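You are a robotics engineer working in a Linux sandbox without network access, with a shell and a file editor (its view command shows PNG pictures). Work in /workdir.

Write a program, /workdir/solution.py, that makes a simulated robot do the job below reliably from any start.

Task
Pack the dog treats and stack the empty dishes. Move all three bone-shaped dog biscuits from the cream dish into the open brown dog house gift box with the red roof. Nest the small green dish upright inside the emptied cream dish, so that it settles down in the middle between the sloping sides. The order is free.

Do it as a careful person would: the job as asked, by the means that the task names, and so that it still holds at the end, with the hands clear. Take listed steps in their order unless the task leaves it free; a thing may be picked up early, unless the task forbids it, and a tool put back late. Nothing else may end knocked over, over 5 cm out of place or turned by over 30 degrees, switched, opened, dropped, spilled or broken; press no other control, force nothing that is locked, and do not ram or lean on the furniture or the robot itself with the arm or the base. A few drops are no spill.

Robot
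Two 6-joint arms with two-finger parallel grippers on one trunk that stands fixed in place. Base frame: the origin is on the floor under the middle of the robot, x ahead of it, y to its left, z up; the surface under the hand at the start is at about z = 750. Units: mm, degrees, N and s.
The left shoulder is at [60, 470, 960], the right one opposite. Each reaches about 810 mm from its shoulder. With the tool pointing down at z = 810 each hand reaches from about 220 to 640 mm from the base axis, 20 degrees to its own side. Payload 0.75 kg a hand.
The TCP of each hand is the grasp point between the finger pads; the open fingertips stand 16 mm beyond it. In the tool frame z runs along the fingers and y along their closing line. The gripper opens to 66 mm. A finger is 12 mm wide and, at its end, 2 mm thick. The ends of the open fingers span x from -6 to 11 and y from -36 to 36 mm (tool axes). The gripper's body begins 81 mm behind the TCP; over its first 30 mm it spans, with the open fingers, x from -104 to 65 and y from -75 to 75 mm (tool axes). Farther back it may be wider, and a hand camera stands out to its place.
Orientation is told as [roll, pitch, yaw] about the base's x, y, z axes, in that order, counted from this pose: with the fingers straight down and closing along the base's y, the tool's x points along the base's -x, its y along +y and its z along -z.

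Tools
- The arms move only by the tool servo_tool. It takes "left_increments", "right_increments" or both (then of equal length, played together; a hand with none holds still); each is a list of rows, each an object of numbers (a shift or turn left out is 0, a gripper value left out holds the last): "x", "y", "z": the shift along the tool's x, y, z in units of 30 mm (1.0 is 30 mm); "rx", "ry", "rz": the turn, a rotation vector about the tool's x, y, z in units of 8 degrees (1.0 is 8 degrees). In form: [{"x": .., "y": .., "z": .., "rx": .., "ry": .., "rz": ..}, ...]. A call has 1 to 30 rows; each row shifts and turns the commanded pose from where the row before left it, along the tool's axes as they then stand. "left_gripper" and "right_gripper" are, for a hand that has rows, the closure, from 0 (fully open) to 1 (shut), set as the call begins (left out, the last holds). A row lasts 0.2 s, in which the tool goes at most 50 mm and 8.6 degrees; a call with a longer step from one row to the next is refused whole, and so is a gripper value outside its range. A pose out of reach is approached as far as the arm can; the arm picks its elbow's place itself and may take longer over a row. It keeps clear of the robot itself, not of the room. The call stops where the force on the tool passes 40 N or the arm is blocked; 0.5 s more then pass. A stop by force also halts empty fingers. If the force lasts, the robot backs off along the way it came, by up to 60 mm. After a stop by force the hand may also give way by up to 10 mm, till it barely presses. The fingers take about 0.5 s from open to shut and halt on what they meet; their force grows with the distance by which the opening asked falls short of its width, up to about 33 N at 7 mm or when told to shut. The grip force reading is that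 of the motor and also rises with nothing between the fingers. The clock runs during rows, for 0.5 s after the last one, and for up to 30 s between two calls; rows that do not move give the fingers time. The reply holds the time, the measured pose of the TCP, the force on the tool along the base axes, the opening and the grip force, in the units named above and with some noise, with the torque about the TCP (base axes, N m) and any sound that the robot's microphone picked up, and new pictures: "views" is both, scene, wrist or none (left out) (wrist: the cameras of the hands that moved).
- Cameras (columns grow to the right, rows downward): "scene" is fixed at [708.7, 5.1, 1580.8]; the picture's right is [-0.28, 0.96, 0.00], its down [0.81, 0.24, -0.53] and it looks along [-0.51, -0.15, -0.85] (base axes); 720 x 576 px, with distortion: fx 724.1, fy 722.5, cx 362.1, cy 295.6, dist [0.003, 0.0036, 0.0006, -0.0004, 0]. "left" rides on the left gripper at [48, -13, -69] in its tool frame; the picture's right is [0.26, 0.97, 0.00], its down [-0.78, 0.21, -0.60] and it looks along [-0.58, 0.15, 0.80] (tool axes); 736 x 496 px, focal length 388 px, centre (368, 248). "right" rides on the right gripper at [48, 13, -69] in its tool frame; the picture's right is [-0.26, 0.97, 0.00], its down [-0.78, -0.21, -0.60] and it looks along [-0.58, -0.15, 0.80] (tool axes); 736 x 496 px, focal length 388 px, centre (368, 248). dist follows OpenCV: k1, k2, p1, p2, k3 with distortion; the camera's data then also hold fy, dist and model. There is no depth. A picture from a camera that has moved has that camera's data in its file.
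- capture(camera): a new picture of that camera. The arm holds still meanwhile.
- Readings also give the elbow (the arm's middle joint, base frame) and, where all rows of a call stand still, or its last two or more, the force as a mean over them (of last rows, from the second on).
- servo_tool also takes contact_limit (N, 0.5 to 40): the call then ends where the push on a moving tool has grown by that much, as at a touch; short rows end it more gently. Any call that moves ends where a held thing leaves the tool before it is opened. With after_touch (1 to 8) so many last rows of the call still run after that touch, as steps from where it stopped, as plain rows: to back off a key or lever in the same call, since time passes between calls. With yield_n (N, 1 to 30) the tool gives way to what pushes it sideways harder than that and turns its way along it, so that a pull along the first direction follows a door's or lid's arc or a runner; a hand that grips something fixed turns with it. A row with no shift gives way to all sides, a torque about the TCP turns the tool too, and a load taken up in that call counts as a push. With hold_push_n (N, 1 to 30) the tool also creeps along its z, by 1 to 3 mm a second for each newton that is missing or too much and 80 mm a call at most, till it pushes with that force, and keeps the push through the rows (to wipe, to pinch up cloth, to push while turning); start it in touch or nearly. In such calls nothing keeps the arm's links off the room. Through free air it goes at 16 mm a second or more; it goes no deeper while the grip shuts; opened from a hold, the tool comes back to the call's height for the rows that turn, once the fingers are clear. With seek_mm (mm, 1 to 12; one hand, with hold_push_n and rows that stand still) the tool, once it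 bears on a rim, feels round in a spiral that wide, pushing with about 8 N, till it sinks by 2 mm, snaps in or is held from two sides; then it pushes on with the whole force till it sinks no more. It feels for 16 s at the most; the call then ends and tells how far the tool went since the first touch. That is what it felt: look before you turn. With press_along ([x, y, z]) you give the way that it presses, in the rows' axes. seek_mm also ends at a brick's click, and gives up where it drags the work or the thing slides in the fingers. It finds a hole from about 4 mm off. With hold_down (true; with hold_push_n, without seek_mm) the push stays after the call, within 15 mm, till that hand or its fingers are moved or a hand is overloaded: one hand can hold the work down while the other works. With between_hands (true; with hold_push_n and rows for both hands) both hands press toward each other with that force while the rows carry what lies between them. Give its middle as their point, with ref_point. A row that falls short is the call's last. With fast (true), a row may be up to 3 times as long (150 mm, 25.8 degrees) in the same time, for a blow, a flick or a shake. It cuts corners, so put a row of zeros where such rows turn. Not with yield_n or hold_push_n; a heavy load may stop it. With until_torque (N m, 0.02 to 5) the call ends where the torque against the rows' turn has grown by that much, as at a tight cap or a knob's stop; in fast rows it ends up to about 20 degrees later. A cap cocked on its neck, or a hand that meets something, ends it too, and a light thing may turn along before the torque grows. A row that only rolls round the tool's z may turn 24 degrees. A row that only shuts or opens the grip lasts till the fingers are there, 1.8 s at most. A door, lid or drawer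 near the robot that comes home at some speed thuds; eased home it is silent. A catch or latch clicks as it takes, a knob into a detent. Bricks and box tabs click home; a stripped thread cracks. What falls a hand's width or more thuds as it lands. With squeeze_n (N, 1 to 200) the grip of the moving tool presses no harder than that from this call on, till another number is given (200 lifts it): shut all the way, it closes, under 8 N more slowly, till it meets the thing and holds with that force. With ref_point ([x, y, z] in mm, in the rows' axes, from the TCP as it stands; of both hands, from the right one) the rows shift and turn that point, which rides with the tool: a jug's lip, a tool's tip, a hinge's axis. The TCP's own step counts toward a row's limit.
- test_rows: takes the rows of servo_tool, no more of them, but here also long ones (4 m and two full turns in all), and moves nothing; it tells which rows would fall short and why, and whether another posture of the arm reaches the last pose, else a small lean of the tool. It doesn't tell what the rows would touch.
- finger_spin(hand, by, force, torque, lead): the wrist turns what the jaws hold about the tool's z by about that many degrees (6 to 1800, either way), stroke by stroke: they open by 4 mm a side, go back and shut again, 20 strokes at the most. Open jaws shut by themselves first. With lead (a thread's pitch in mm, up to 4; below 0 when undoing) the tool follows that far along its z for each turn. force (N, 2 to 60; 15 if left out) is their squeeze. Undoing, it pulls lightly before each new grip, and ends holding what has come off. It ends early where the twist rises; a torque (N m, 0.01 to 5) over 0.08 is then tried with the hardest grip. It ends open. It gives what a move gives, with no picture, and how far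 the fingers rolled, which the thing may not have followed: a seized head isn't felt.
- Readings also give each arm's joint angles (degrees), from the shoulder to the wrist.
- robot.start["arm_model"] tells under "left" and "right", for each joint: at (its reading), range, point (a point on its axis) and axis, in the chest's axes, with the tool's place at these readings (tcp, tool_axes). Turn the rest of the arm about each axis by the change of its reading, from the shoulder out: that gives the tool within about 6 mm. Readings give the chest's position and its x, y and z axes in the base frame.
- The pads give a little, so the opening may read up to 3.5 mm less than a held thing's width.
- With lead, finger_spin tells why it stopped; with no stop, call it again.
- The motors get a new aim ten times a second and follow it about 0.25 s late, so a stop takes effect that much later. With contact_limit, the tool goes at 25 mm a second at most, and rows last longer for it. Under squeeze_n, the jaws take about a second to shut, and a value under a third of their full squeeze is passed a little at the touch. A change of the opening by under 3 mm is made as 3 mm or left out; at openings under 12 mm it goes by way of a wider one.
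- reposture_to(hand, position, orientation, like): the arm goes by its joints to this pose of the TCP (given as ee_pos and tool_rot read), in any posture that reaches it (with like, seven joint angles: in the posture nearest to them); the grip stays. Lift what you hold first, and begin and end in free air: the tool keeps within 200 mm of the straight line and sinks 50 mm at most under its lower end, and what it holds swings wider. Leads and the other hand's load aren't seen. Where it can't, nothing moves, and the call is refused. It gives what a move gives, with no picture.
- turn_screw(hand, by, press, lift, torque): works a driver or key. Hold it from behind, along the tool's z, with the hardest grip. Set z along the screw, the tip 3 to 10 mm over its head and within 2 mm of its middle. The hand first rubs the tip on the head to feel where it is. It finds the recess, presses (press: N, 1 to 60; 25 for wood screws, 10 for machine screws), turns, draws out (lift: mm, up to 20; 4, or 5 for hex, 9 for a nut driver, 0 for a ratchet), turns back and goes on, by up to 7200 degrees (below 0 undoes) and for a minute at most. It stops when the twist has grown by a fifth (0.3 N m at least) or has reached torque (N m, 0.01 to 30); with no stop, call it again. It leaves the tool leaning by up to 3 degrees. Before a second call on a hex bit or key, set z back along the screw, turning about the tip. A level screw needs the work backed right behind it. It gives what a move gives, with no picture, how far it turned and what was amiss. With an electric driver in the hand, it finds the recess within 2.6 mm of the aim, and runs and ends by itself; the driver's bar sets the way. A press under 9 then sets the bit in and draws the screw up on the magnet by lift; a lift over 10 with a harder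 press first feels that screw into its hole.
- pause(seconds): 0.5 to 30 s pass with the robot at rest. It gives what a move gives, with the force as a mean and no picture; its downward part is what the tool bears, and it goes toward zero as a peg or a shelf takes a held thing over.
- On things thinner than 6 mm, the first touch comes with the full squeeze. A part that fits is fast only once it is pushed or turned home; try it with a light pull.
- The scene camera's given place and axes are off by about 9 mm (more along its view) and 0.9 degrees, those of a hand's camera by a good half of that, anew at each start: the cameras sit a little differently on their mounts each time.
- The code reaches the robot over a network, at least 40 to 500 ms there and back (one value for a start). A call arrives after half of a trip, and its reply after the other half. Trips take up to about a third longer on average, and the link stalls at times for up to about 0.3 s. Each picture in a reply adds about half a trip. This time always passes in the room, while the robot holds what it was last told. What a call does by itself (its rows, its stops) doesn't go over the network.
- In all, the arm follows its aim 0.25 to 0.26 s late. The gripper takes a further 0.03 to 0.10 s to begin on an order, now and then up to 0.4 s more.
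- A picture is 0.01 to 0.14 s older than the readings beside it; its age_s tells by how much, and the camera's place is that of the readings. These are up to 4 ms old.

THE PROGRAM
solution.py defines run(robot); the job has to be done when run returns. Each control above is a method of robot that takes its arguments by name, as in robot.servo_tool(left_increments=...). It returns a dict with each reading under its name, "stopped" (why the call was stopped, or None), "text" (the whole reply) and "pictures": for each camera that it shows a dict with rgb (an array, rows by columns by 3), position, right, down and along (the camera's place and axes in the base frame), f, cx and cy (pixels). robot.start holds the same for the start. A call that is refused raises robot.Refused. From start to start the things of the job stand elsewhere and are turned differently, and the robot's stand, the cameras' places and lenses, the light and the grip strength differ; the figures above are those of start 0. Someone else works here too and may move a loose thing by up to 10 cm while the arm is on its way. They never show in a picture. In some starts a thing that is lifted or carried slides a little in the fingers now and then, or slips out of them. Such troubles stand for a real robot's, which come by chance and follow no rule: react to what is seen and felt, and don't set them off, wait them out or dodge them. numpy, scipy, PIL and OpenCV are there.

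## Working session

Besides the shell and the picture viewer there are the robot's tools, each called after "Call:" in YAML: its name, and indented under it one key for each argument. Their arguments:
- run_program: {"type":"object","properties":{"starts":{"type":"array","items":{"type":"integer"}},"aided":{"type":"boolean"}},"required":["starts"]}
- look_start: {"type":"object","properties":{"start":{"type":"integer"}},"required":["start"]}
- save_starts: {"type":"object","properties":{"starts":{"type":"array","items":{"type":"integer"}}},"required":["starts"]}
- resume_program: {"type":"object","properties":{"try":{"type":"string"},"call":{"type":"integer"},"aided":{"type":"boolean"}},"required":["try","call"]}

Start 0 reads:
time_s: 0.0
left_ee_pos: [345.7, 75.0, 1022.8]
left_tool_rot: [0.6, 0.4, 0.0]
left_wrist_force: [-0.6, 0.6, -0.6]
left_wrist_torque: [-0.03, 0.02, 0.0]
left_opening: 66.0
left_grasp_force: 0.1
left_joint angles: [54.1, 27.4, 0.0, 58.1, 0.0, 95.2, 54.1]
left_elbow: [172.1, 314.9, 1199.0]
right_ee_pos: [370.2, -274.1, 1061.3]
right_tool_rot: [-0.2, 0.4, 0.2]
right_wrist_force: [-0.3, 0.7, 0.2]
right_wrist_torque: [-0.01, 0.03, 0.02]
right_opening: 66.0
right_grasp_force: 0.1
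right_joint angles: [32.3, 1.7, 0.0, 87.7, 0.0, 91.0, 32.0]
right_elbow: [118.0, -432.8, 1257.9]
chest position: [-0.1, 0.1, 960.0]
chest axes: [[1.0, -0.0002, 0.0], [0.0002, 1.0, 0.0], [0.0, 0.0, 1.0]]
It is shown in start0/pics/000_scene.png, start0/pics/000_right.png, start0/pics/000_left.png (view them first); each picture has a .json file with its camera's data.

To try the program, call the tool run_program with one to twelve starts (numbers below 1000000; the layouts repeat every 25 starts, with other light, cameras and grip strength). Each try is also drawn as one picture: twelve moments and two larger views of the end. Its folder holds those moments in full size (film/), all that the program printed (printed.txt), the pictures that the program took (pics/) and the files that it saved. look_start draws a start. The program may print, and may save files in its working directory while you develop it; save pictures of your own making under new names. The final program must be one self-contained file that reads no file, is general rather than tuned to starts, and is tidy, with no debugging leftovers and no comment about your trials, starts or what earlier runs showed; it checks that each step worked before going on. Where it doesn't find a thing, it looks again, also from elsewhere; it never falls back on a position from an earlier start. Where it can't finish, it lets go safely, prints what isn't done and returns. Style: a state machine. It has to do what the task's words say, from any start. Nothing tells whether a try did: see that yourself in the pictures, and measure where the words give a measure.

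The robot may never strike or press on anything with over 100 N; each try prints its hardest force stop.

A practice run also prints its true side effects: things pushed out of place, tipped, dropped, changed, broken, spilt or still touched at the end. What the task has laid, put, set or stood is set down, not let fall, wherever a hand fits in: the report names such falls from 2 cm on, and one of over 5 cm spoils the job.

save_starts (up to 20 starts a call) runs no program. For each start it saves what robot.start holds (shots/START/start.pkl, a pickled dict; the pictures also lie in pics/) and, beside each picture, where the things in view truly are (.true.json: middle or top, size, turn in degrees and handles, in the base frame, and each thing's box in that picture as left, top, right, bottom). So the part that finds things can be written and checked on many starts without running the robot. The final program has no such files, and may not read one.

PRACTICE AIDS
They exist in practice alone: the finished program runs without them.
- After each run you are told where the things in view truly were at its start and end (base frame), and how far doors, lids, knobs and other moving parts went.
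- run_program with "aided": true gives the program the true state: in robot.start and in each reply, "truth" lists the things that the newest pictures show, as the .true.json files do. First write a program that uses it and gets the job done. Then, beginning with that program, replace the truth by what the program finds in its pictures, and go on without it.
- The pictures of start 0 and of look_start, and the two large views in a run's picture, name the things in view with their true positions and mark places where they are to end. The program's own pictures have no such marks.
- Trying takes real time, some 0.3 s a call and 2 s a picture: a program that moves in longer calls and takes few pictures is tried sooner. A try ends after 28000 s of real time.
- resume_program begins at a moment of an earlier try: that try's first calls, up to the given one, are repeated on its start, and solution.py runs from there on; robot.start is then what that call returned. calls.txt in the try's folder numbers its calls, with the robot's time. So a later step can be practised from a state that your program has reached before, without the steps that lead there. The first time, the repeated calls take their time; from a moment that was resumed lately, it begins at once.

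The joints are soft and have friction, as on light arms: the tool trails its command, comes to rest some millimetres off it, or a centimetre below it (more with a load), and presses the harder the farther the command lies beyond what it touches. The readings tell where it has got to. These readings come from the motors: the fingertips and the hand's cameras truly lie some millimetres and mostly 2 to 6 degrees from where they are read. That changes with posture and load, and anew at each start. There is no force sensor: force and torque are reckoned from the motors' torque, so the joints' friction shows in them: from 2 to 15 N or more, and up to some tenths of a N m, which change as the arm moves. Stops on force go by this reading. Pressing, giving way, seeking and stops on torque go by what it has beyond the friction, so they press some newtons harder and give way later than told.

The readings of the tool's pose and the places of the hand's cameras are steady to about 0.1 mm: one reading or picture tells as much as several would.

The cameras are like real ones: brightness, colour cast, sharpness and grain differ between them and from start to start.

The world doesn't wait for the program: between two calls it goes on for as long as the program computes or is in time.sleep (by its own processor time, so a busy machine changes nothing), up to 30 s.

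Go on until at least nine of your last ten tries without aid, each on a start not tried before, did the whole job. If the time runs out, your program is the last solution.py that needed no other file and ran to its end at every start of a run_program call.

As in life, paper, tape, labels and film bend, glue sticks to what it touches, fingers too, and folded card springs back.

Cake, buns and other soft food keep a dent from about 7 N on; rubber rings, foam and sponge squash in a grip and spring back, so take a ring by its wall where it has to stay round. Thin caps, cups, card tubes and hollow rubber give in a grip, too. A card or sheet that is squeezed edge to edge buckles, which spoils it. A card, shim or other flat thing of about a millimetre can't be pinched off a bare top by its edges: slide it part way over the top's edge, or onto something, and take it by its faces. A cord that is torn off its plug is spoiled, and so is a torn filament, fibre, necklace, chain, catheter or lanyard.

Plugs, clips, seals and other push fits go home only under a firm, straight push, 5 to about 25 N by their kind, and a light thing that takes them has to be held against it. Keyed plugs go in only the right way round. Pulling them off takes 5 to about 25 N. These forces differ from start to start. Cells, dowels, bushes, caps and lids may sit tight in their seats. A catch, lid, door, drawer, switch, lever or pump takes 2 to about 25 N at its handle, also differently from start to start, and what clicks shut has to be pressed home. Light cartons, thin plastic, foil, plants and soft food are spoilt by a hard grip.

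```bash
cd /workdir; ls -laR . | head -50; cat start0/pics/*.json; nproc; python3 -c "import cv2, scipy, numpy, sys; print(cv2.__version__, scipy.__version__, numpy.__version__, sys.version)"; pip list 2>/dev/null
```

```text
.:
total 16
drwxr-xr-x  4 agent agent 4096 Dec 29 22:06 .
drwxr-xr-x 22 root  root  4096 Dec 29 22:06 ..
drwxr-xr-x  2 agent agent 4096 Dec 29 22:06 pics
drwxr-xr-x  3 agent agent 4096 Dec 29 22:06 start0

./pics:
total 8
drwxr-xr-x 2 agent agent 4096 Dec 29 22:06 .
drwxr-xr-x 4 agent agent 4096 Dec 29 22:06 ..

./start0:
total 12
drwxr-xr-x 3 agent agent 4096 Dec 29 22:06 .
drwxr-xr-x 4 agent agent 4096 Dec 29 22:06 ..
drwxr-xr-x 2 agent agent 4096 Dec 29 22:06 pics

./start0/pics:
total 1568
drwxr-xr-x 2 agent agent   4096 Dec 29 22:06 .
drwxr-xr-x 3 agent agent   4096 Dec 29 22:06 ..
-rw-r--r-- 1 agent agent    195 Jan  1  1970 000_left.json
-rw-r--r-- 1 agent agent 531921 Jan  1  1970 000_left.png
-rw-r--r-- 1 agent agent    198 Jan  1  1970 000_right.json
-rw-r--r-- 1 agent agent 523234 Jan  1  1970 000_right.png
-rw-r--r-- 1 agent agent    271 Jan  1  1970 000_scene.json
-rw-r--r-- 1 agent agent 526020 Jan  1  1970 000_scene.png
{"position": [298.4, 62.6, 1092.0], "right": [-0.2554, 0.9668, 0.0125], "down": [0.7813, 0.1987, 0.5916], "along": [0.5695, 0.1609, -0.8061], "f": 388.1, "cx": 368.0, "cy": 248.0, "age_s": 0.053}{"position": [322.4, -261.5, 1131.0], "right": [0.2536, 0.9673, -0.0051], "down": [0.781, -0.2016, 0.5912], "along": [0.5708, -0.1539, -0.8066], "f": 388.1, "cx": 368.0, "cy": 248.0, "age_s": 0.038}{"position": [708.7, 5.1, 1580.8], "right": [-0.2791, 0.9603, 0.0], "down": [0.8127, 0.2362, -0.5326], "along": [-0.5114, -0.1487, -0.8464], "f": 724.1, "cx": 362.1, "cy": 295.6, "fy": 722.5, "dist": [0.003, 0.0036, 0.0006, -0.0004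, 0], "model": "radial", "age_s": 0.083}2
4.12.0 1.16.1 2.3.5 3.13.15 (main, Aug  5 2026, 12:25:43) [GCC 15.3.0]
```

View /workdir/start0/pics/000_scene.png

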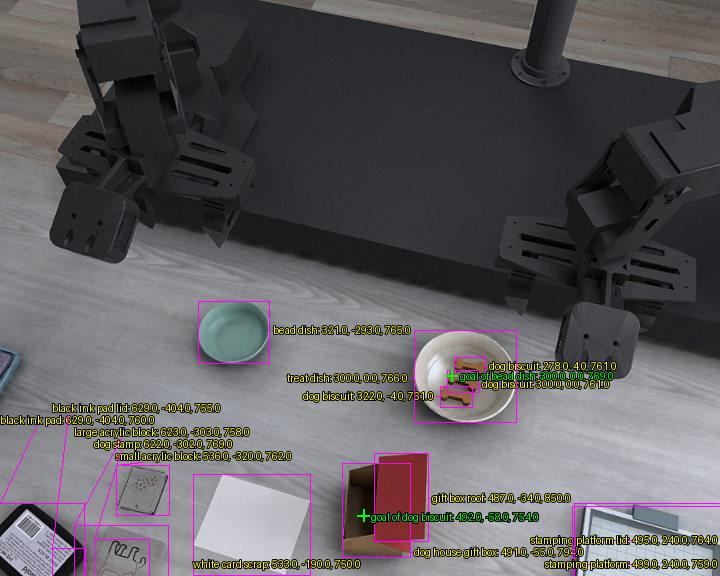

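View /workdir/start0/pics/000_right.png

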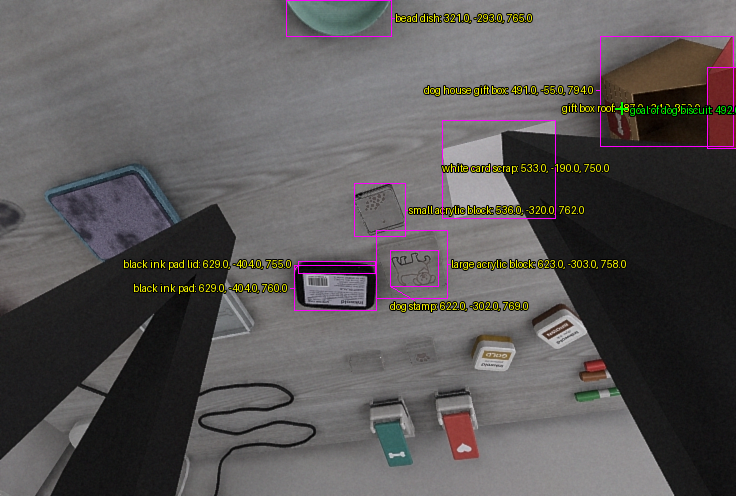

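View /workdir/start0/pics/000_left.png

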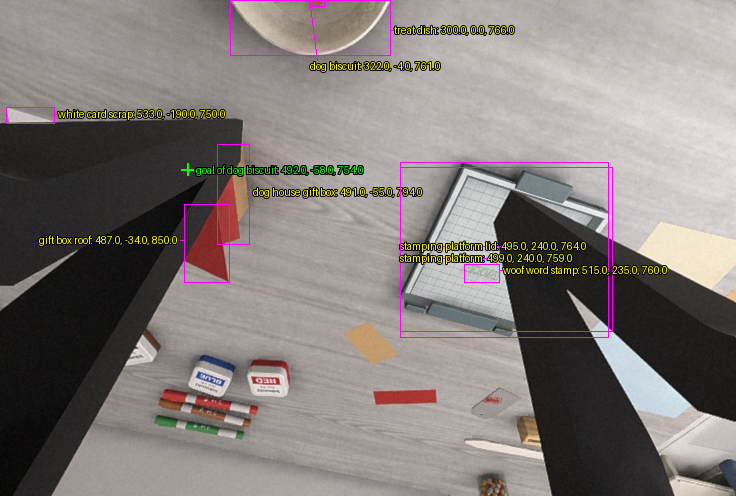

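Call:
save_starts:
  starts: [0,1,2,3,4,5,6,7,8,9,10,11,12,13,14,15,16,17,18,19]

```text
shots/0: start.pkl, pics/000_scene.true.json, pics/000_right.true.json, pics/000_left.true.json
shots/1: start.pkl, pics/000_scene.true.json, pics/000_right.true.json, pics/000_left.true.json
shots/2: start.pkl, pics/000_scene.true.json, pics/000_right.true.json, pics/000_left.true.json
shots/3: start.pkl, pics/000_scene.true.json, pics/000_right.true.json, pics/000_left.true.json
shots/4: start.pkl, pics/000_scene.true.json, pics/000_right.true.json, pics/000_left.true.json
shots/5: start.pkl, pics/000_scene.true.json, pics/000_right.true.json, pics/000_left.true.json
shots/6: start.pkl, pics/000_scene.true.json, pics/000_right.true.json, pics/000_left.true.json
shots/7: start.pkl, pics/000_scene.true.json, pics/000_right.true.json, pics/000_left.true.json
shots/8: start.pkl, pics/000_scene.true.json, pics/000_right.true.json, pics/000_left.true.json
shots/9: start.pkl, pics/000_scene.true.json, pics/000_right.true.json, pics/000_left.true.json
shots/10: start.pkl, pics/000_scene.true.json, pics/000_right.true.json, pics/000_left.true.json
shots/11: start.pkl, pics/000_scene.true.json, pics/000_right.true.json, pics/000_left.true.json
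shots/12: start.pkl, pics/000_scene.true.json, pics/000_right.true.json, pics/000_left.true.json
shots/13: start.pkl, pics/000_scene.true.json, pics/000_right.true.json, pics/000_left.true.json
shots/14: start.pkl, pics/000_scene.true.json, pics/000_right.true.json, pics/000_left.true.json
shots/15: start.pkl, pics/000_scene.true.json, pics/000_right.true.json, pics/000_left.true.json
shots/16: start.pkl, pics/000_scene.true.json, pics/000_right.true.json, pics/000_left.true.json
shots/17: start.pkl, pics/000_scene.true.json, pics/000_right.true.json, pics/000_left.true.json
shots/18: start.pkl, pics/000_scene.true.json, pics/000_right.true.json, pics/000_left.true.json
shots/19: start.pkl, pics/000_scene.true.json, pics/000_right.true.json, pics/000_left.true.json
```

Call:
save_starts:
  starts: [20,21,22,23,24,25,26,27,28,29,30,31,32,33,34,35,36,37,38,39]

```text
shots/20: start.pkl, pics/000_scene.true.json, pics/000_right.true.json, pics/000_left.true.json
shots/21: start.pkl, pics/000_scene.true.json, pics/000_right.true.json, pics/000_left.true.json
shots/22: start.pkl, pics/000_scene.true.json, pics/000_right.true.json, pics/000_left.true.json
shots/23: start.pkl, pics/000_scene.true.json, pics/000_right.true.json, pics/000_left.true.json
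shots/24: start.pkl, pics/000_scene.true.json, pics/000_right.true.json, pics/000_left.true.json
shots/25: start.pkl, pics/000_scene.true.json, pics/000_right.true.json, pics/000_left.true.json
shots/26: start.pkl, pics/000_scene.true.json, pics/000_right.true.json, pics/000_left.true.json
shots/27: start.pkl, pics/000_scene.true.json, pics/000_right.true.json, pics/000_left.true.json
shots/28: start.pkl, pics/000_scene.true.json, pics/000_right.true.json, pics/000_left.true.json
shots/29: start.pkl, pics/000_scene.true.json, pics/000_right.true.json, pics/000_left.true.json
shots/30: start.pkl, pics/000_scene.true.json, pics/000_right.true.json, pics/000_left.true.json
shots/31: start.pkl, pics/000_scene.true.json, pics/000_right.true.json, pics/000_left.true.json
shots/32: start.pkl, pics/000_scene.true.json, pics/000_right.true.json, pics/000_left.true.json
shots/33: start.pkl, pics/000_scene.true.json, pics/000_right.true.json, pics/000_left.true.json
shots/34: start.pkl, pics/000_scene.true.json, pics/000_right.true.json, pics/000_left.true.json
shots/35: start.pkl, pics/000_scene.true.json, pics/000_right.true.json, pics/000_left.true.json
shots/36: start.pkl, pics/000_scene.true.json, pics/000_right.true.json, pics/000_left.true.json
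shots/37: start.pkl, pics/000_scene.true.json, pics/000_right.true.json, pics/000_left.true.json
shots/38: start.pkl, pics/000_scene.true.json, pics/000_right.true.json, pics/000_left.true.json
shots/39: start.pkl, pics/000_scene.true.json, pics/000_right.true.json, pics/000_left.true.json
```

```bash
cd /workdir; ls shots/0 shots/0/pics pics; cat shots/0/pics/000_scene.true.json; python3 -c "
import pickle
s=pickle.load(open('shots/0/start.pkl','rb'))
for k,v in s.items():
    if k=='pictures':
        for c,p in v.items(): print(c,{a:(b if a!='rgb' else b.shape) for a,b in p.items()})
    else: print(k,repr(v))
"
```

```text
pics:

shots/0:
pics
start.pkl

shots/0/pics:
000_left.json
000_left.png
000_left.true.json
000_right.json
000_right.png
000_right.true.json
000_scene.json
000_scene.png
000_scene.true.json
{"time_s": 0.0, "things": [{"name": "dog biscuit", "centre": [278.0, 4.0, 761.0], "size": [37.0, 16.0, 9.0], "yaw": -87.0, "tilt": 0, "foot_top_z": [757.0, 766.0], "box": [454, 357, 485, 377]}, {"name": "dog house gift box", "centre": [491.0, -55.0, 794.0], "size": [87.0, 71.0, 88.0], "yaw": 12.0, "tilt": 0, "foot_top_z": [750.0, 838.0], "box": [342, 463, 410, 557]}, {"name": "dog biscuit", "centre": [300.0, 0.0, 761.0], "size": [37.0, 16.0, 9.0], "yaw": -94.0, "tilt": 0, "foot_top_z": [757.0, 766.0], "box": [447, 370, 478, 392]}, {"name": "dog biscuit", "centre": [322.0, -4.0, 761.0], "size": [37.0, 16.0, 9.0], "yaw": -88.0, "tilt": 0, "foot_top_z": [757.0, 766.0], "box": [440, 386, 472, 407]}, {"name": "bead dish", "centre": [321.0, -293.0, 765.0], "size": [90.0, 88.0, 29.0], "yaw": -139.0, "tilt": 0, "foot_top_z": [750.0, 779.0], "box": [198, 301, 269, 363]}, {"name": "treat dish", "centre": [300.0, 0.0, 766.0], "size": [124.0, 121.0, 32.0], "yaw": -90.0, "tilt":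 0, "foot_top_z": [750.0, 782.0], "box": [414, 330, 516, 422]}, {"name": "gift box roof", "centre": [487.0, -34.0, 850.0], "handles": [[482.0, -13.0, 860.0]], "moves": "turns", "axis": [-0.98, -0.21, 0.0], "pivot": [492.0, -58.0, 838.0], "now": 200.0, "shut_open": [0.0, 200.0], "box": [374, 453, 428, 541]}, {"name": "small acrylic block", "centre": [536.0, -320.0, 762.0], "size": [42.0, 48.0, 17.0], "yaw": -85.0, "tilt": 0, "foot_top_z": [753.0, 770.0], "box": [116, 465, 169, 515]}, {"name": "stamping platform lid", "centre": [495.0, 240.0, 764.0], "handles": [[402.0, 240.0, 765.0]], "moves": "turns", "axis": [0.0, 1.0, 0.0], "pivot": [584.0, 240.0, 764.0], "now": -0.3, "shut_open": [0.0, 180.0], "box": [574, 503, 726, 594]}, {"name": "stamping platform", "centre": [499.0, 240.0, 759.0], "size": [150.0, 178.0, 17.0], "yaw": -90.0, "tilt": 0, "foot_top_z": [750.0, 767.0], "box": [572, 506, 721, 594]}, {"name": "woof word stamp", "centre": [515.0, 235.0, 760.0], "size": [38.0, 14.0, 3.0], "yaw": 90.0, "tilt": 180, "foot_top_z": [758.0, 761.0]}, {"name": "white card scrap", "centre": [533.0, -190.0, 750.0], "corners": [[575.0, -244.0, 750.0], [575.0, -136.0, 750.0], [491.0, -135.0, 750.0], [491.0, -243.0, 750.0]], "top_z": 750.0, "own_corners": [[491.0, -135.0, 750.0], [491.0, -243.0, 750.0], [575.0, -244.0, 750.0], [575.0, -136.0, 750.0]], "lies_open": 1.0, "box": [193, 474, 310, 575]}, {"name": "dog stamp", "centre": [622.0, -302.0, 769.0], "size": [49.0, 54.0, 3.0], "yaw": -90.0, "tilt": 0, "foot_top_z": [767.0, 770.0], "box": [94, 539, 149, 594]}, {"name": "large acrylic block", "centre": [623.0, -303.0, 758.0], "size": [71.0, 81.0, 17.0], "yaw": 90.0, "tilt": 180, "foot_top_z": [750.0, 767.0], "box": [74, 525, 168, 594]}, {"name": "black ink pad", "centre": [629.0, -404.0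, 760.0], "size": [100.0, 69.0, 15.0], "yaw": -109.0, "tilt": 180, "foot_top_z": [753.0, 768.0], "box": [-11, 503, 84, 594]}, {"name": "black ink pad lid", "centre": [629.0, -404.0, 755.0], "size": [97.0, 66.0, 11.0], "yaw": -109.0, "tilt": 180, "foot_top_z": [750.0, 761.0], "box": [52, 548, 85, 594]}]}stopped None
text 'time_s: 0.0\nleft_ee_pos: [345.7, 75.0, 1022.8]\nleft_tool_rot: [0.6, 0.4, 0.0]\nleft_wrist_force: [-0.6, 0.6, -0.6]\nleft_wrist_torque: [-0.03, 0.02, 0.0]\nleft_opening: 66.0\nleft_grasp_force: 0.1\nleft_joint angles: [54.1, 27.4, 0.0, 58.1, 0.0, 95.2, 54.1]\nleft_elbow: [172.1, 314.9, 1199.0]\nright_ee_pos: [370.2, -274.1, 1061.3]\nright_tool_rot: [-0.2, 0.4, 0.2]\nright_wrist_force: [-0.3, 0.7, 0.2]\nright_wrist_torque: [-0.01, 0.03, 0.02]\nright_opening: 66.0\nright_grasp_force: 0.1\nright_joint angles: [32.3, 1.7, 0.0, 87.7, 0.0, 91.0, 32.0]\nright_elbow: [118.0, -432.8, 1257.9]\nchest position: [-0.1, 0.1, 960.0]\nchest axes: [[1.0, -0.0002, 0.0], [0.0002, 1.0, 0.0], [0.0, 0.0, 1.0]]'
time_s 0.0
left_ee_pos [345.7, 75.0, 1022.8]
left_tool_rot [0.6, 0.4, 0.0]
left_wrist_force [-0.6, 0.6, -0.6]
left_wrist_torque [-0.03, 0.02, 0.0]
left_opening 66.0
left_grasp_force 0.1
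left_joint angles [54.1, 27.4, 0.0, 58.1, 0.0, 95.2, 54.1]
left_elbow [172.1, 314.9, 1199.0]
right_ee_pos [370.2, -274.1, 1061.3]
right_tool_rot [-0.2, 0.4, 0.2]
right_wrist_force [-0.3, 0.7, 0.2]
right_wrist_torque [-0.01, 0.03, 0.02]
right_opening 66.0
right_grasp_force 0.1
right_joint angles [32.3, 1.7, 0.0, 87.7, 0.0, 91.0, 32.0]
right_elbow [118.0, -432.8, 1257.9]
chest position [-0.1, 0.1, 960.0]
chest axes [[1.0, -0.0002, 0.0], [0.0002, 1.0, 0.0], [0.0, 0.0, 1.0]]
scene {'position': array([ 708.7,    5.1, 1580.8]), 'right': array([-0.2791,  0.9603,  0.    ]), 'down': array([ 0.8127,  0.2362, -0.5326]), 'along': array([-0.5114, -0.1487, -0.8464]), 'f': 724.1, 'cx': 362.1, 'cy': 295.6, 'fy': 722.5, 'dist': array([ 0.003 ,  0.0036,  0.0006, -0.0004,  0.    ]), 'model': 'radial', 'age_s': 0.083, 'rgb': (576, 720, 3)}
right {'position': array([ 322.4, -261.5, 1131. ]), 'right': array([ 0.2536,  0.9673, -0.0051]), 'down': array([ 0.781 , -0.2016,  0.5912]), 'along': array([ 0.5708, -0.1539, -0.8066]), 'f': 388.1, 'cx': 368.0, 'cy': 248.0, 'age_s': 0.038, 'rgb': (496, 736, 3)}
left {'position': array([ 298.4,   62.6, 1092. ]), 'right': array([-0.2554,  0.9668,  0.0125]), 'down': array([0.7813, 0.1987, 0.5916]), 'along': array([ 0.5695,  0.1609, -0.8061]), 'f': 388.1, 'cx': 368.0, 'cy': 248.0, 'age_s': 0.053, 'rgb': (496, 736, 3)}
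arm_model {'left': {'at': [54.09, 27.41, 0.0, 58.09, 0.05, 95.25, 54.07], 'range': [[-175.0, 175.0], [-104.0, 70.0], [0.0, 0.0], [2.0, 178.0], [-175.0, 175.0], [-105.0, 126.0], [-175.0, 175.0]], 'point': [[60.0, 470.0, -48.1], [60.0, 470.0, 0.0], [60.0, 470.0, 0.0], [172.0, 315.3, 238.9], [288.9, 153.9, 254.6], [347.4, 73.1, 262.5], [346.5, 74.1, 157.8]], 'axis': [[0.0, 0.0, -1.0], [0.8099, 0.5865, 0.0], [0.0, 0.0, 0.0], [0.8099, 0.5865, 0.0], [-0.5847, 0.8074, -0.0786], [0.81, 0.5865, -0.0008], [0.0082, -0.01, 0.9999]], 'slides': [False, False, False, False, False, False, False], 'tcp': [345.8, 75.1, 62.8], 'tool_axes': [[-1.0, -0.0004, 0.0074], [-0.0003, 1.0, 0.01], [-0.0075, 0.01, -0.9999]]}, 'right': {'at': [32.26, 1.7, 0.0, 87.74, 0.04, 90.99, 32.03], 'range': [[-175.0, 175.0], [-104.0, 70.0], [0.0, 0.0], [2.0, 178.0], [-175.0, 175.0], [-105.0, 126.0], [-175.0, 175.0]], 'point': [[60.0, -470.0, -48.0], [60.0, -470.0, 0.0], [60.0, -470.0, 0.0], [117.9, -433.5, 298.1], [287.0, -326.7, 300.0], [371.6, -273.4, 301.0], [370.8, -273.7, 196.2]], 'axis': [[0.0, 0.0, 1.0], [-0.5337, 0.8457, 0.0], [0.0, 0.0, 0.0], [-0.5337, 0.8457, 0.0], [0.8456, 0.5337, 0.0096], [-0.5337, 0.8457, 0.0008], [-0.0069, -0.0035, -1.0]], 'slides': [False, False, False, False, False, False, False], 'tcp': [370.3, -274.1, 101.2], 'tool_axes': [[-1.0, -0.0032, 0.0062], [-0.0032, 1.0, -0.0034], [-0.0061, -0.0035, -1.0]]}}
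```

```bash
cd /workdir; cat > tab.py <<'E'
import json,pickle,sys
for s in range(40):
    t=json.load(open(f'shots/{s}/pics/000_scene.true.json'))['things']
    st=pickle.load(open(f'shots/{s}/start.pkl','rb'))
    print('---',s,'L',st['left_ee_pos'],'R',st['right_ee_pos'],'cam',st['pictures']['scene']['position'],round(st['pictures']['scene']['f']),'chest',st['chest position'])
    for o in t:
        if o['name'] in('dog biscuit','dog house gift box','bead dish','treat dish'):
            print('   ',o['name'],o['centre'],o['size'],o['yaw'],o['tilt'],o['foot_top_z'])
        if o['name']=='gift box roof': print('   roof',o['centre'],o['pivot'],o['now'],o['handles'])
E
python3 tab.py | head -210
python3 - <<'E'
import pickle,numpy as np,cv2
for k in range(0,24,6):
    ims=[pickle.load(open(f'/workdir/shots/{s}/start.pkl','rb'))['pictures']['scene']['rgb'] for s in range(k,k+6)]
    print([i.shape for i in ims])
    m=np.vstack([np.hstack(ims[:3]),np.hstack(ims[3:])])
    cv2.imwrite(f'/tmp/m{k}.png',m[...,::-1])
E
```

```text
--- 0 L [345.7, 75.0, 1022.8] R [370.2, -274.1, 1061.3] cam [ 708.7    5.1 1580.8] 724 chest [-0.1, 0.1, 960.0]
    dog biscuit [278.0, 4.0, 761.0] [37.0, 16.0, 9.0] -87.0 0 [757.0, 766.0]
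    dog house gift box [491.0, -55.0, 794.0] [87.0, 71.0, 88.0] 12.0 0 [750.0, 838.0]
    dog biscuit [300.0, 0.0, 761.0] [37.0, 16.0, 9.0] -94.0 0 [757.0, 766.0]
    dog biscuit [322.0, -4.0, 761.0] [37.0, 16.0, 9.0] -88.0 0 [757.0, 766.0]
    bead dish [321.0, -293.0, 765.0] [90.0, 88.0, 29.0] -139.0 0 [750.0, 779.0]
    treat dish [300.0, 0.0, 766.0] [124.0, 121.0, 32.0] -90.0 0 [750.0, 782.0]
   roof [487.0, -34.0, 850.0] [492.0, -58.0, 838.0] 200.0 [[482.0, -13.0, 860.0]]
--- 1 L [279.7, 76.4, 1050.5] R [351.2, -227.4, 1056.2] cam [ 800.6  301.4 1385.5] 789 chest [0.0, 0.1, 959.8]
    dog biscuit [378.0, -46.0, 761.0] [37.0, 16.0, 9.0] -87.0 0 [757.0, 766.0]
    dog house gift box [542.0, -132.0, 794.0] [87.0, 71.0, 88.0] 157.0 0 [750.0, 838.0]
    dog biscuit [400.0, -50.0, 761.0] [37.0, 16.0, 9.0] -94.0 0 [757.0, 766.0]
    dog biscuit [422.0, -54.0, 761.0] [37.0, 16.0, 9.0] -88.0 0 [757.0, 766.0]
    bead dish [458.0, -255.0, 765.0] [90.0, 88.0, 29.0] -87.0 0 [750.0, 779.0]
    treat dish [400.0, -50.0, 766.0] [124.0, 121.0, 32.0] -90.0 0 [750.0, 782.0]
   roof [533.0, -152.0, 850.0] [543.0, -129.0, 838.0] 200.0 [[525.0, -171.0, 860.0]]
--- 2 L [351.3, 46.1, 1022.8] R [349.1, -231.0, 1079.7] cam [ 695.6 -451.5 1552.7] 676 chest [-0.1, -0.0, 959.9]
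    dog biscuit [328.0, -46.0, 761.0] [37.0, 16.0, 9.0] -87.0 0 [757.0, 766.0]
    dog house gift box [531.0, -37.0, 794.0] [87.0, 71.0, 88.0] -136.0 0 [750.0, 838.0]
    dog biscuit [350.0, -50.0, 761.0] [37.0, 16.0, 9.0] -94.0 0 [757.0, 766.0]
    dog biscuit [372.0, -54.0, 761.0] [37.0, 16.0, 9.0] -88.0 0 [757.0, 766.0]
    bead dish [343.0, -317.0, 765.0] [90.0, 88.0, 29.0] 76.0 0 [750.0, 779.0]
    treat dish [350.0, -50.0, 766.0] [124.0, 121.0, 32.0] -90.0 0 [750.0, 782.0]
   roof [546.0, -53.0, 850.0] [529.0, -35.0, 838.0] 200.0 [[561.0, -68.0, 860.0]]
--- 3 L [332.3, 121.4, 1024.2] R [295.1, -196.1, 1123.2] cam [ 924.5   86.  1418.3] 697 chest [0.1, 0.3, 960.0]
    dog biscuit [378.0, 4.0, 761.0] [37.0, 16.0, 9.0] -87.0 0 [757.0, 766.0]
    dog house gift box [568.0, 10.0, 794.0] [87.0, 71.0, 88.0] -15.0 0 [750.0, 838.0]
    dog biscuit [400.0, 0.0, 761.0] [37.0, 16.0, 9.0] -94.0 0 [757.0, 766.0]
    dog biscuit [422.0, -4.0, 761.0] [37.0, 16.0, 9.0] -88.0 0 [757.0, 766.0]
    bead dish [395.0, -257.0, 765.0] [90.0, 88.0, 29.0] 100.0 0 [750.0, 779.0]
    treat dish [400.0, 0.0, 766.0] [124.0, 121.0, 32.0] -90.0 0 [750.0, 782.0]
   roof [573.0, 31.0, 850.0] [567.0, 7.0, 838.0] 200.0 [[579.0, 52.0, 860.0]]
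--- 4 L [271.4, 103.9, 1076.6] R [329.0, -130.4, 1023.5] cam [ 869.1 -102.3 1525.2] 666 chest [-0.2, -0.0, 960.0]
    dog biscuit [328.0, 54.0, 761.0] [37.0, 16.0, 9.0] -87.0 0 [757.0, 766.0]
    dog house gift box [566.0, 46.0, 794.0] [87.0, 71.0, 88.0] 164.0 0 [750.0, 838.0]
    dog biscuit [350.0, 50.0, 761.0] [37.0, 16.0, 9.0] -94.0 0 [757.0, 766.0]
    dog biscuit [372.0, 46.0, 761.0] [37.0, 16.0, 9.0] -88.0 0 [757.0, 766.0]
    bead dish [367.0, -222.0, 765.0] [90.0, 88.0, 29.0] 61.0 0 [750.0, 779.0]
    treat dish [350.0, 50.0, 766.0] [124.0, 121.0, 32.0] -90.0 0 [750.0, 782.0]
   roof [560.0, 25.0, 850.0] [567.0, 49.0, 838.0] 200.0 [[555.0, 5.0, 860.0]]
--- 5 L [267.7, 111.6, 1077.7] R [349.8, -229.3, 1085.0] cam [ 698.5 -359.8 1585.3] 668 chest [-0.1, -0.0, 960.1]
    dog biscuit [328.0, 4.0, 761.0] [37.0, 16.0, 9.0] -87.0 0 [757.0, 766.0]
    dog house gift box [507.0, 74.0, 794.0] [87.0, 71.0, 88.0] 72.0 0 [750.0, 838.0]
    dog biscuit [350.0, 0.0, 761.0] [37.0, 16.0, 9.0] -94.0 0 [757.0, 766.0]
    dog biscuit [372.0, -4.0, 761.0] [37.0, 16.0, 9.0] -88.0 0 [757.0, 766.0]
    bead dish [355.0, -279.0, 765.0] [90.0, 88.0, 29.0] 31.0 0 [750.0, 779.0]
    treat dish [350.0, 0.0, 766.0] [124.0, 121.0, 32.0] -90.0 0 [750.0, 782.0]
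   roof [486.0, 80.0, 850.0] [510.0, 73.0, 838.0] 200.0 [[466.0, 87.0, 860.0]]
--- 6 L [350.1, 52.6, 1023.0] R [293.0, -198.4, 1096.9] cam [ 848.2 -357.  1554.5] 656 chest [-0.0, 0.1, 960.2]
    dog biscuit [328.0, -46.0, 761.0] [37.0, 16.0, 9.0] -87.0 0 [757.0, 766.0]
    dog house gift box [658.0, -72.0, 794.0] [87.0, 71.0, 88.0] 86.0 0 [750.0, 838.0]
    dog biscuit [350.0, -50.0, 761.0] [37.0, 16.0, 9.0] -94.0 0 [757.0, 766.0]
    dog biscuit [372.0, -54.0, 761.0] [37.0, 16.0, 9.0] -88.0 0 [757.0, 766.0]
    bead dish [290.0, -254.0, 765.0] [90.0, 88.0, 29.0] 22.0 0 [750.0, 779.0]
    treat dish [350.0, -50.0, 766.0] [124.0, 121.0, 32.0] -90.0 0 [750.0, 782.0]
   roof [636.0, -71.0, 850.0] [661.0, -72.0, 838.0] 200.0 [[615.0, -69.0, 860.0]]
--- 7 L [283.1, 63.7, 1072.1] R [369.3, -196.5, 1023.8] cam [ 513.2  421.8 1456.7] 789 chest [0.1, -0.0, 959.9]
    dog biscuit [328.0, 4.0, 761.0] [37.0, 16.0, 9.0] -87.0 0 [757.0, 766.0]
    dog house gift box [522.0, -28.0, 794.0] [87.0, 71.0, 88.0] -83.0 0 [750.0, 838.0]
    dog biscuit [350.0, 0.0, 761.0] [37.0, 16.0, 9.0] -94.0 0 [757.0, 766.0]
    dog biscuit [372.0, -4.0, 761.0] [37.0, 16.0, 9.0] -88.0 0 [757.0, 766.0]
    bead dish [304.0, -161.0, 765.0] [90.0, 88.0, 29.0] 104.0 0 [750.0, 779.0]
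    treat dish [350.0, 0.0, 766.0] [124.0, 121.0, 32.0] -90.0 0 [750.0, 782.0]
   roof [544.0, -25.0, 850.0] [519.0, -28.0, 838.0] 200.0 [[565.0, -22.0, 860.0]]
--- 8 L [349.0, 59.8, 1022.4] R [287.5, -206.1, 1117.7] cam [ 557.7 -779.3 1332.9] 694 chest [-0.1, -0.0, 960.0]
    dog biscuit [328.0, 4.0, 761.0] [37.0, 16.0, 9.0] -87.0 0 [757.0, 766.0]
    dog house gift box [555.0, -36.0, 794.0] [87.0, 71.0, 88.0] -137.0 0 [750.0, 838.0]
    dog biscuit [350.0, 0.0, 761.0] [37.0, 16.0, 9.0] -94.0 0 [757.0, 766.0]
    dog biscuit [372.0, -4.0, 761.0] [37.0, 16.0, 9.0] -88.0 0 [757.0, 766.0]
    bead dish [325.0, -296.0, 765.0] [90.0, 88.0, 29.0] 82.0 0 [750.0, 779.0]
    treat dish [350.0, 0.0, 766.0] [124.0, 121.0, 32.0] -90.0 0 [750.0, 782.0]
   roof [570.0, -51.0, 850.0] [553.0, -33.0, 838.0] 200.0 [[584.0, -67.0, 860.0]]
--- 9 L [320.6, 150.7, 1068.7] R [263.2, -121.7, 1089.4] cam [ 544.2  622.1 1352.7] 656 chest [0.0, 0.0, 960.0]
    dog biscuit [278.0, 54.0, 761.0] [37.0, 16.0, 9.0] -87.0 0 [757.0, 766.0]
    dog house gift box [628.0, 89.0, 794.0] [87.0, 71.0, 88.0] -1.0 0 [750.0, 838.0]
    dog biscuit [300.0, 50.0, 761.0] [37.0, 16.0, 9.0] -94.0 0 [757.0, 766.0]
    dog biscuit [322.0, 46.0, 761.0] [37.0, 16.0, 9.0] -88.0 0 [757.0, 766.0]
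    bead dish [280.0, -221.0, 765.0] [90.0, 88.0, 29.0] -36.0 0 [750.0, 779.0]
    treat dish [300.0, 50.0, 766.0] [124.0, 121.0, 32.0] -90.0 0 [750.0, 782.0]
   roof [628.0, 111.0, 850.0] [628.0, 86.0, 838.0] 200.0 [[629.0, 132.0, 860.0]]
--- 10 L [314.0, 164.7, 1076.7] R [321.0, -150.0, 1025.0] cam [ 765.5 -823.  1571.4] 789 chest [-0.3, -0.1, 959.9]
    dog biscuit [328.0, 54.0, 761.0] [37.0, 16.0, 9.0] -87.0 0 [757.0, 766.0]
    dog house gift box [537.0, 77.0, 794.0] [87.0, 71.0, 88.0] 24.0 0 [750.0, 838.0]
    dog biscuit [350.0, 50.0, 761.0] [37.0, 16.0, 9.0] -94.0 0 [757.0, 766.0]
    dog biscuit [372.0, 46.0, 761.0] [37.0, 16.0, 9.0] -88.0 0 [757.0, 766.0]
    bead dish [337.0, -154.0, 765.0] [90.0, 88.0, 29.0] -143.0 0 [750.0, 779.0]
    treat dish [350.0, 50.0, 766.0] [124.0, 121.0, 32.0] -90.0 0 [750.0, 782.0]
   roof [528.0, 97.0, 850.0] [538.0, 74.0, 838.0] 200.0 [[519.0, 116.0, 860.0]]
--- 11 L [329.4, 131.3, 1024.3] R [326.9, -135.0, 1023.9] cam [ 742.3 -197.5 1483.1] 694 chest [0.0, -0.0, 960.0]
    dog biscuit [278.0, 54.0, 761.0] [37.0, 16.0, 9.0] -87.0 0 [757.0, 766.0]
    dog house gift box [435.0, -25.0, 794.0] [87.0, 71.0, 88.0] -142.0 0 [750.0, 838.0]
    dog biscuit [300.0, 50.0, 761.0] [37.0, 16.0, 9.0] -94.0 0 [757.0, 766.0]
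    dog biscuit [322.0, 46.0, 761.0] [37.0, 16.0, 9.0] -88.0 0 [757.0, 766.0]
    bead dish [243.0, -220.0, 765.0] [90.0, 88.0, 29.0] 127.0 0 [750.0, 779.0]
    treat dish [300.0, 50.0, 766.0] [124.0, 121.0, 32.0] -90.0 0 [750.0, 782.0]
   roof [448.0, -42.0, 850.0] [433.0, -22.0, 838.0] 200.0 [[462.0, -58.0, 860.0]]
--- 12 L [346.0, 77.1, 1023.4] R [418.5, -262.7, 1024.2] cam [ -91.5 -455.3 1466.1] 766 chest [-0.2, -0.1, 959.9]
    dog biscuit [278.0, -46.0, 761.0] [37.0, 16.0, 9.0] -87.0 0 [757.0, 766.0]
    dog house gift box [430.0, -22.0, 794.0] [87.0, 71.0, 88.0] -48.0 0 [750.0, 838.0]
    dog biscuit [300.0, -50.0, 761.0] [37.0, 16.0, 9.0] -94.0 0 [757.0, 766.0]
    dog biscuit [322.0, -54.0, 761.0] [37.0, 16.0, 9.0] -88.0 0 [757.0, 766.0]
    bead dish [322.0, -188.0, 765.0] [90.0, 88.0, 29.0] -12.0 0 [750.0, 779.0]
    treat dish [300.0, -50.0, 766.0] [124.0, 121.0, 32.0] -90.0 0 [750.0, 782.0]
   roof [445.0, -7.0, 850.0] [427.0, -24.0, 838.0] 200.0 [[461.0, 7.0, 860.0]]
--- 13 L [344.1, 84.0, 1023.6] R [354.7, -221.8, 1053.4] cam [ 811.1   74.3 1537.4] 737 chest [0.1, 0.0, 959.9]
    dog biscuit [378.0, 4.0, 761.0] [37.0, 16.0, 9.0] -87.0 0 [757.0, 766.0]
    dog house gift box [570.0, 8.0, 794.0] [87.0, 71.0, 88.0] -104.0 0 [750.0, 838.0]
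    dog biscuit [400.0, 0.0, 761.0] [37.0, 16.0, 9.0] -94.0 0 [757.0, 766.0]
    dog biscuit [422.0, -4.0, 761.0] [37.0, 16.0, 9.0] -88.0 0 [757.0, 766.0]
    bead dish [401.0, -260.0, 765.0] [90.0, 88.0, 29.0] 34.0 0 [750.0, 779.0]
    treat dish [400.0, 0.0, 766.0] [124.0, 121.0, 32.0] -90.0 0 [750.0, 782.0]
   roof [591.0, 3.0, 850.0] [567.0, 9.0, 838.0] 200.0 [[612.0, -2.0, 860.0]]
--- 14 L [287.4, 40.1, 1055.5] R [333.4, -252.6, 1099.5] cam [ 801.2 -472.2 1447.3] 757 chest [0.0, -0.1, 960.1]
    dog biscuit [328.0, -46.0, 761.0] [37.0, 16.0, 9.0] -87.0 0 [757.0, 766.0]
    dog house gift box [559.0, -33.0, 794.0] [87.0, 71.0, 88.0] 20.0 0 [750.0, 838.0]
    dog biscuit [350.0, -50.0, 761.0] [37.0, 16.0, 9.0] -94.0 0 [757.0, 766.0]
    dog biscuit [372.0, -54.0, 761.0] [37.0, 16.0, 9.0] -88.0 0 [757.0, 766.0]
    bead dish [361.0, -231.0, 765.0] [90.0, 88.0, 29.0] -24.0 0 [750.0, 779.0]
    treat dish [350.0, -50.0, 766.0] [124.0, 121.0, 32.0] -90.0 0 [750.0, 782.0]
   roof [551.0, -13.0, 850.0] [560.0, -36.0, 838.0] 200.0 [[544.0, 7.0, 860.0]]
--- 15 L [353.2, 224.5, 1079.5] R [343.7, -84.8, 1023.5] cam [ 614.4  582.3 1455.3] 789 chest [-0.0, -0.0, 960.0]
    dog biscuit [328.0, 54.0, 761.0] [37.0, 16.0, 9.0] -87.0 0 [757.0, 766.0]
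    dog house gift box [617.0, 139.0, 794.0] [87.0, 71.0, 88.0] 97.0 0 [750.0, 838.0]
    dog biscuit [350.0, 50.0, 761.0] [37.0, 16.0, 9.0] -94.0 0 [757.0, 766.0]
    dog biscuit [372.0, 46.0, 761.0] [37.0, 16.0, 9.0] -88.0 0 [757.0, 766.0]
    bead dish [402.0, -112.0, 765.0] [90.0, 88.0, 29.0] -15.0 0 [750.0, 779.0]
    treat dish [350.0, 50.0, 766.0] [124.0, 121.0, 32.0] -90.0 0 [750.0, 782.0]
   roof [595.0, 136.0, 850.0] [620.0, 139.0, 838.0] 200.0 [[574.0, 134.0, 860.0]]
--- 16 L [275.9, 90.5, 1070.7] R [312.8, -166.5, 1049.3] cam [ 410.9  541.8 1398.6] 789 chest [-0.0, 0.0, 960.3]
    dog biscuit [328.0, 4.0, 761.0] [37.0, 16.0, 9.0] -87.0 0 [757.0, 766.0]
    dog house gift box [518.0, 70.0, 794.0] [87.0, 71.0, 88.0] -133.0 0 [750.0, 838.0]
    dog biscuit [350.0, 0.0, 761.0] [37.0, 16.0, 9.0] -94.0 0 [757.0, 766.0]
    dog biscuit [372.0, -4.0, 761.0] [37.0, 16.0, 9.0] -88.0 0 [757.0, 766.0]
    bead dish [338.0, -177.0, 765.0] [90.0, 88.0, 29.0] 122.0 0 [750.0, 779.0]
    treat dish [350.0, 0.0, 766.0] [124.0, 121.0, 32.0] -90.0 0 [750.0, 782.0]
   roof [533.0, 55.0, 850.0] [515.0, 72.0, 838.0] 200.0 [[549.0, 40.0, 860.0]]
--- 17 L [325.0, 140.7, 1023.6] R [303.6, -183.1, 1087.9] cam [ 865.7 -191.1 1483.3] 741 chest [-0.0, -0.1, 960.3]
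    dog biscuit [328.0, 4.0, 761.0] [37.0, 16.0, 9.0] -87.0 0 [757.0, 766.0]
    dog house gift box [505.0, 36.0, 794.0] [87.0, 71.0, 88.0] 37.0 0 [750.0, 838.0]
    dog biscuit [350.0, 0.0, 761.0] [37.0, 16.0, 9.0] -94.0 0 [757.0, 766.0]
    dog biscuit [372.0, -4.0, 761.0] [37.0, 16.0, 9.0] -88.0 0 [757.0, 766.0]
    bead dish [406.0, -233.0, 765.0] [90.0, 88.0, 29.0] 47.0 0 [750.0, 779.0]
    treat dish [350.0, 0.0, 766.0] [124.0, 121.0, 32.0] -90.0 0 [750.0, 782.0]
   roof [492.0, 53.0, 850.0] [507.0, 33.0, 838.0] 200.0 [[479.0, 70.0, 860.0]]
--- 18 L [313.9, 163.3, 1057.4] R [330.8, -126.5, 1023.8] cam [ 942.5 -167.8 1832.1] 789 chest [0.3, 0.1, 960.0]
    dog biscuit [328.0, 54.0, 761.0] [37.0, 16.0, 9.0] -87.0 0 [757.0, 766.0]
    dog house gift box [496.0, 3.0, 794.0] [87.0, 71.0, 88.0] 37.0 0 [750.0, 838.0]
    dog biscuit [350.0, 50.0, 761.0] [37.0, 16.0, 9.0] -94.0 0 [757.0, 766.0]
    dog biscuit [372.0, 46.0, 761.0] [37.0, 16.0, 9.0] -88.0 0 [757.0, 766.0]
    bead dish [407.0, -129.0, 765.0] [90.0, 88.0, 29.0] 105.0 0 [750.0, 779.0]
    treat dish [350.0, 50.0, 766.0] [124.0, 121.0, 32.0] -90.0 0 [750.0, 782.0]
   roof [483.0, 20.0, 850.0] [498.0, 0.0, 838.0] 200.0 [[470.0, 37.0, 860.0]]
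--- 19 L [324.6, 141.9, 1023.3] R [329.3, -129.3, 1024.2] cam [ 700.5  135.8 1536. ] 758 chest [0.1, 0.1, 959.8]
    dog biscuit [328.0, 4.0, 761.0] [37.0, 16.0, 9.0] -87.0 0 [757.0, 766.0]
    dog house gift box [489.0, 11.0, 794.0] [87.0, 71.0, 88.0] -165.0 0 [750.0, 838.0]
    dog biscuit [350.0, 0.0, 761.0] [37.0, 16.0, 9.0] -94.0 0 [757.0, 766.0]
    dog biscuit [372.0, -4.0, 761.0] [37.0, 16.0, 9.0] -88.0 0 [757.0, 766.0]
    bead dish [310.0, -150.0, 765.0] [90.0, 88.0, 29.0] -67.0 0 [750.0, 779.0]
    treat dish [350.0, 0.0, 766.0] [124.0, 121.0, 32.0] -90.0 0 [750.0, 782.0]
   roof [494.0, -10.0, 850.0] [488.0, 14.0, 838.0] 200.0 [[500.0, -31.0, 860.0]]
--- 20 L [346.3, 73.8, 1023.0] R [362.0, -210.1, 1060.9] cam [ 780.5 -652.1 1791.9] 789 chest [0.0, 0.1, 960.0]
    dog biscuit [328.0, 4.0, 761.0] [37.0, 16.0, 9.0] -87.0 0 [757.0, 766.0]
    dog house gift box [504.0, -68.0, 794.0] [87.0, 71.0, 88.0] -6.0 0 [750.0, 838.0]
    dog biscuit [350.0, 0.0, 761.0] [37.0, 16.0, 9.0] -94.0 0 [757.0, 766.0]
    dog biscuit [372.0, -4.0, 761.0] [37.0, 16.0, 9.0] -88.0 0 [757.0, 766.0]
    bead dish [359.0, -269.0, 765.0] [90.0, 88.0, 29.0] 116.0 0 [750.0, 779.0]
    treat dish [350.0, 0.0, 766.0] [124.0, 121.0, 32.0] -90.0 0 [750.0, 782.0]
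   roof [506.0, -46.0, 850.0] [504.0, -71.0, 838.0] 200.0 [[508.0, -25.0, 860.0]]
--- 21 L [296.4, 194.7, 1097.8] R [270.0, -105.9, 1097.2] cam [-127.8  452.4 1384.3] 789 chest [-0.0, 0.1, 960.2]
    dog biscuit [278.0, 54.0, 761.0] [37.0, 16.0, 9.0] -87.0 0 [757.0, 766.0]
    dog house gift box [507.0, 86.0, 794.0] [87.0, 71.0, 88.0] -36.0 0 [750.0, 838.0]
    dog biscuit [300.0, 50.0, 761.0] [37.0, 16.0, 9.0] -94.0 0 [757.0, 766.0]
    dog biscuit [322.0, 46.0, 761.0] [37.0, 16.0, 9.0] -88.0 0 [757.0, 766.0]
    bead dish [285.0, -95.0, 765.0] [90.0, 88.0, 29.0] -108.0 0 [750.0, 779.0]
    treat dish [300.0, 50.0, 766.0] [124.0, 121.0, 32.0] -90.0 0 [750.0, 782.0]
   roof [520.0, 103.0, 850.0] [505.0, 83.0, 838.0] 200.0 [[532.0, 120.0, 860.0]]
--- 22 L [328.2, 134.2, 1048.3] R [273.2, -98.7, 1086.9] cam [ 286.9  653.4 1329.2] 707 chest [-0.2, -0.1, 960.0]
    dog biscuit [328.0, 54.0, 761.0] [37.0, 16.0, 9.0] -87.0 0 [757.0, 766.0]
    dog house gift box [580.0, 118.0, 794.0] [87.0, 71.0, 88.0] 23.0 0 [750.0, 838.0]
    dog biscuit [350.0, 50.0, 761.0] [37.0, 16.0, 9.0] -94.0 0 [757.0, 766.0]
    dog biscuit [372.0, 46.0, 761.0] [37.0, 16.0, 9.0] -88.0 0 [757.0, 766.0]
    bead dish [329.0, -162.0, 765.0] [90.0, 88.0, 29.0] 95.0 0 [750.0, 779.0]
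    treat dish [350.0, 50.0, 766.0] [124.0, 121.0, 32.0] -90.0 0 [750.0, 782.0]
   roof [571.0, 138.0, 850.0] [581.0, 115.0, 838.0] 200.0 [[563.0, 157.0, 860.0]]
--- 23 L [280.3, 76.9, 1085.3] R [317.4, -157.5, 1047.6] cam [ 832.6  592.  1691.5] 789 chest [-0.1, -0.1, 960.0]
    dog biscuit [328.0, 4.0, 761.0] [37.0, 16.0, 9.0] -87.0 0 [757.0, 766.0]
    dog house gift box [498.0, 99.0, 794.0] [87.0, 71.0, 88.0] 155.0 0 [750.0, 838.0]
    dog biscuit [350.0, 0.0, 761.0] [37.0, 16.0, 9.0] -94.0 0 [757.0, 766.0]
    dog biscuit [372.0, -4.0, 761.0] [37.0, 16.0, 9.0] -88.0 0 [757.0, 766.0]
    bead dish [383.0, -257.0, 765.0] [90.0, 88.0, 29.0] -171.0 0 [750.0, 779.0]
    treat dish [350.0, 0.0, 766.0] [124.0, 121.0, 32.0] -90.0 0 [750.0, 782.0]
   roof [489.0, 79.0, 850.0] [499.0, 102.0, 838.0] 200.0 [[480.0, 60.0, 860.0]]
--- 24 L [350.1, 51.5, 1022.3] R [346.2, -235.2, 1049.4] cam [ 733.5 -650.9 1381.7] 710 chest [0.0, -0.1, 959.9]
    dog biscuit [278.0, -46.0, 761.0] [37.0, 16.0, 9.0] -87.0 0 [757.0, 766.0]
    dog house gift box [544.0, -48.0, 794.0] [87.0, 71.0, 88.0] 50.0 0 [750.0, 838.0]
    dog biscuit [300.0, -50.0, 761.0] [37.0, 16.0, 9.0] -94.0 0 [757.0, 766.0]
    dog biscuit [322.0, -54.0, 761.0] [37.0, 16.0, 9.0] -88.0 0 [757.0, 766.0]
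    bead dish [353.0, -310.0, 765.0] [90.0, 88.0, 29.0] 88.0 0 [750.0, 779.0]
    treat dish [300.0, -50.0, 766.0] [124.0, 121.0, 32.0] -90.0 0 [750.0, 782.0]
   roof [528.0, -34.0, 850.0] [547.0, -50.0, 838.0] 200.0 [[511.0, -21.0, 860.0]]
--- 25 L [348.1, 63.5, 1022.5] R [334.8, -251.1, 1104.6] cam [-210.2 -547.2 1384.4] 707 chest [-0.1, -0.1, 960.2]
    dog biscuit [278.0, 4.0, 761.0] [37.0, 16.0, 9.0] -87.0 0 [757.0, 766.0]
    dog house gift box [491.0, -55.0, 794.0] [87.0, 71.0, 88.0] 12.0 0 [750.0, 838.0]
    dog biscuit [300.0, 0.0, 761.0] [37.0, 16.0, 9.0] -94.0 0 [757.0, 766.0]
    dog biscuit [322.0, -4.0, 761.0] [37.0, 16.0, 9.0] -88.0 0 [757.0, 766.0]
    bead dish [321.0, -293.0, 765.0] [90.0, 88.0, 29.0] -139.0 0 [750.0, 779.0]
    treat dish [300.0, 0.0, 766.0] [124.0, 121.0, 32.0] -90.0 0 [750.0, 782.0]
   roof [487.0, -34.0, 850.0] [492.0, -58.0, 838.0] 200.0 [[482.0, -13.0, 860.0]]
--- 26 L [279.5, 77.6, 1071.8] R [298.4, -191.0, 1130.4] cam [ 546.5  325.6 1525.3] 789 chest [-0.0, -0.1, 959.9]
    dog biscuit [378.0, -46.0, 761.0] [37.0, 16.0, 9.0] -87.0 0 [757.0, 766.0]
[(576, 720, 3), (576, 720, 3), (576, 720, 3), (576, 720, 3), (576, 720, 3), (576, 720, 3)]
[(576, 720, 3), (576, 720, 3), (576, 720, 3), (576, 720, 3), (576, 720, 3), (576, 720, 3)]
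[(576, 720, 3), (576, 720, 3), (576, 720, 3), (576, 720, 3), (576, 720, 3), (576, 720, 3)]
[(576, 720, 3), (576, 720, 3), (576, 720, 3), (576, 720, 3), (576, 720, 3), (576, 720, 3)]Exception ignored on flushing sys.stdout:
BrokenPipeError: [Errno 32] Broken pipe
```

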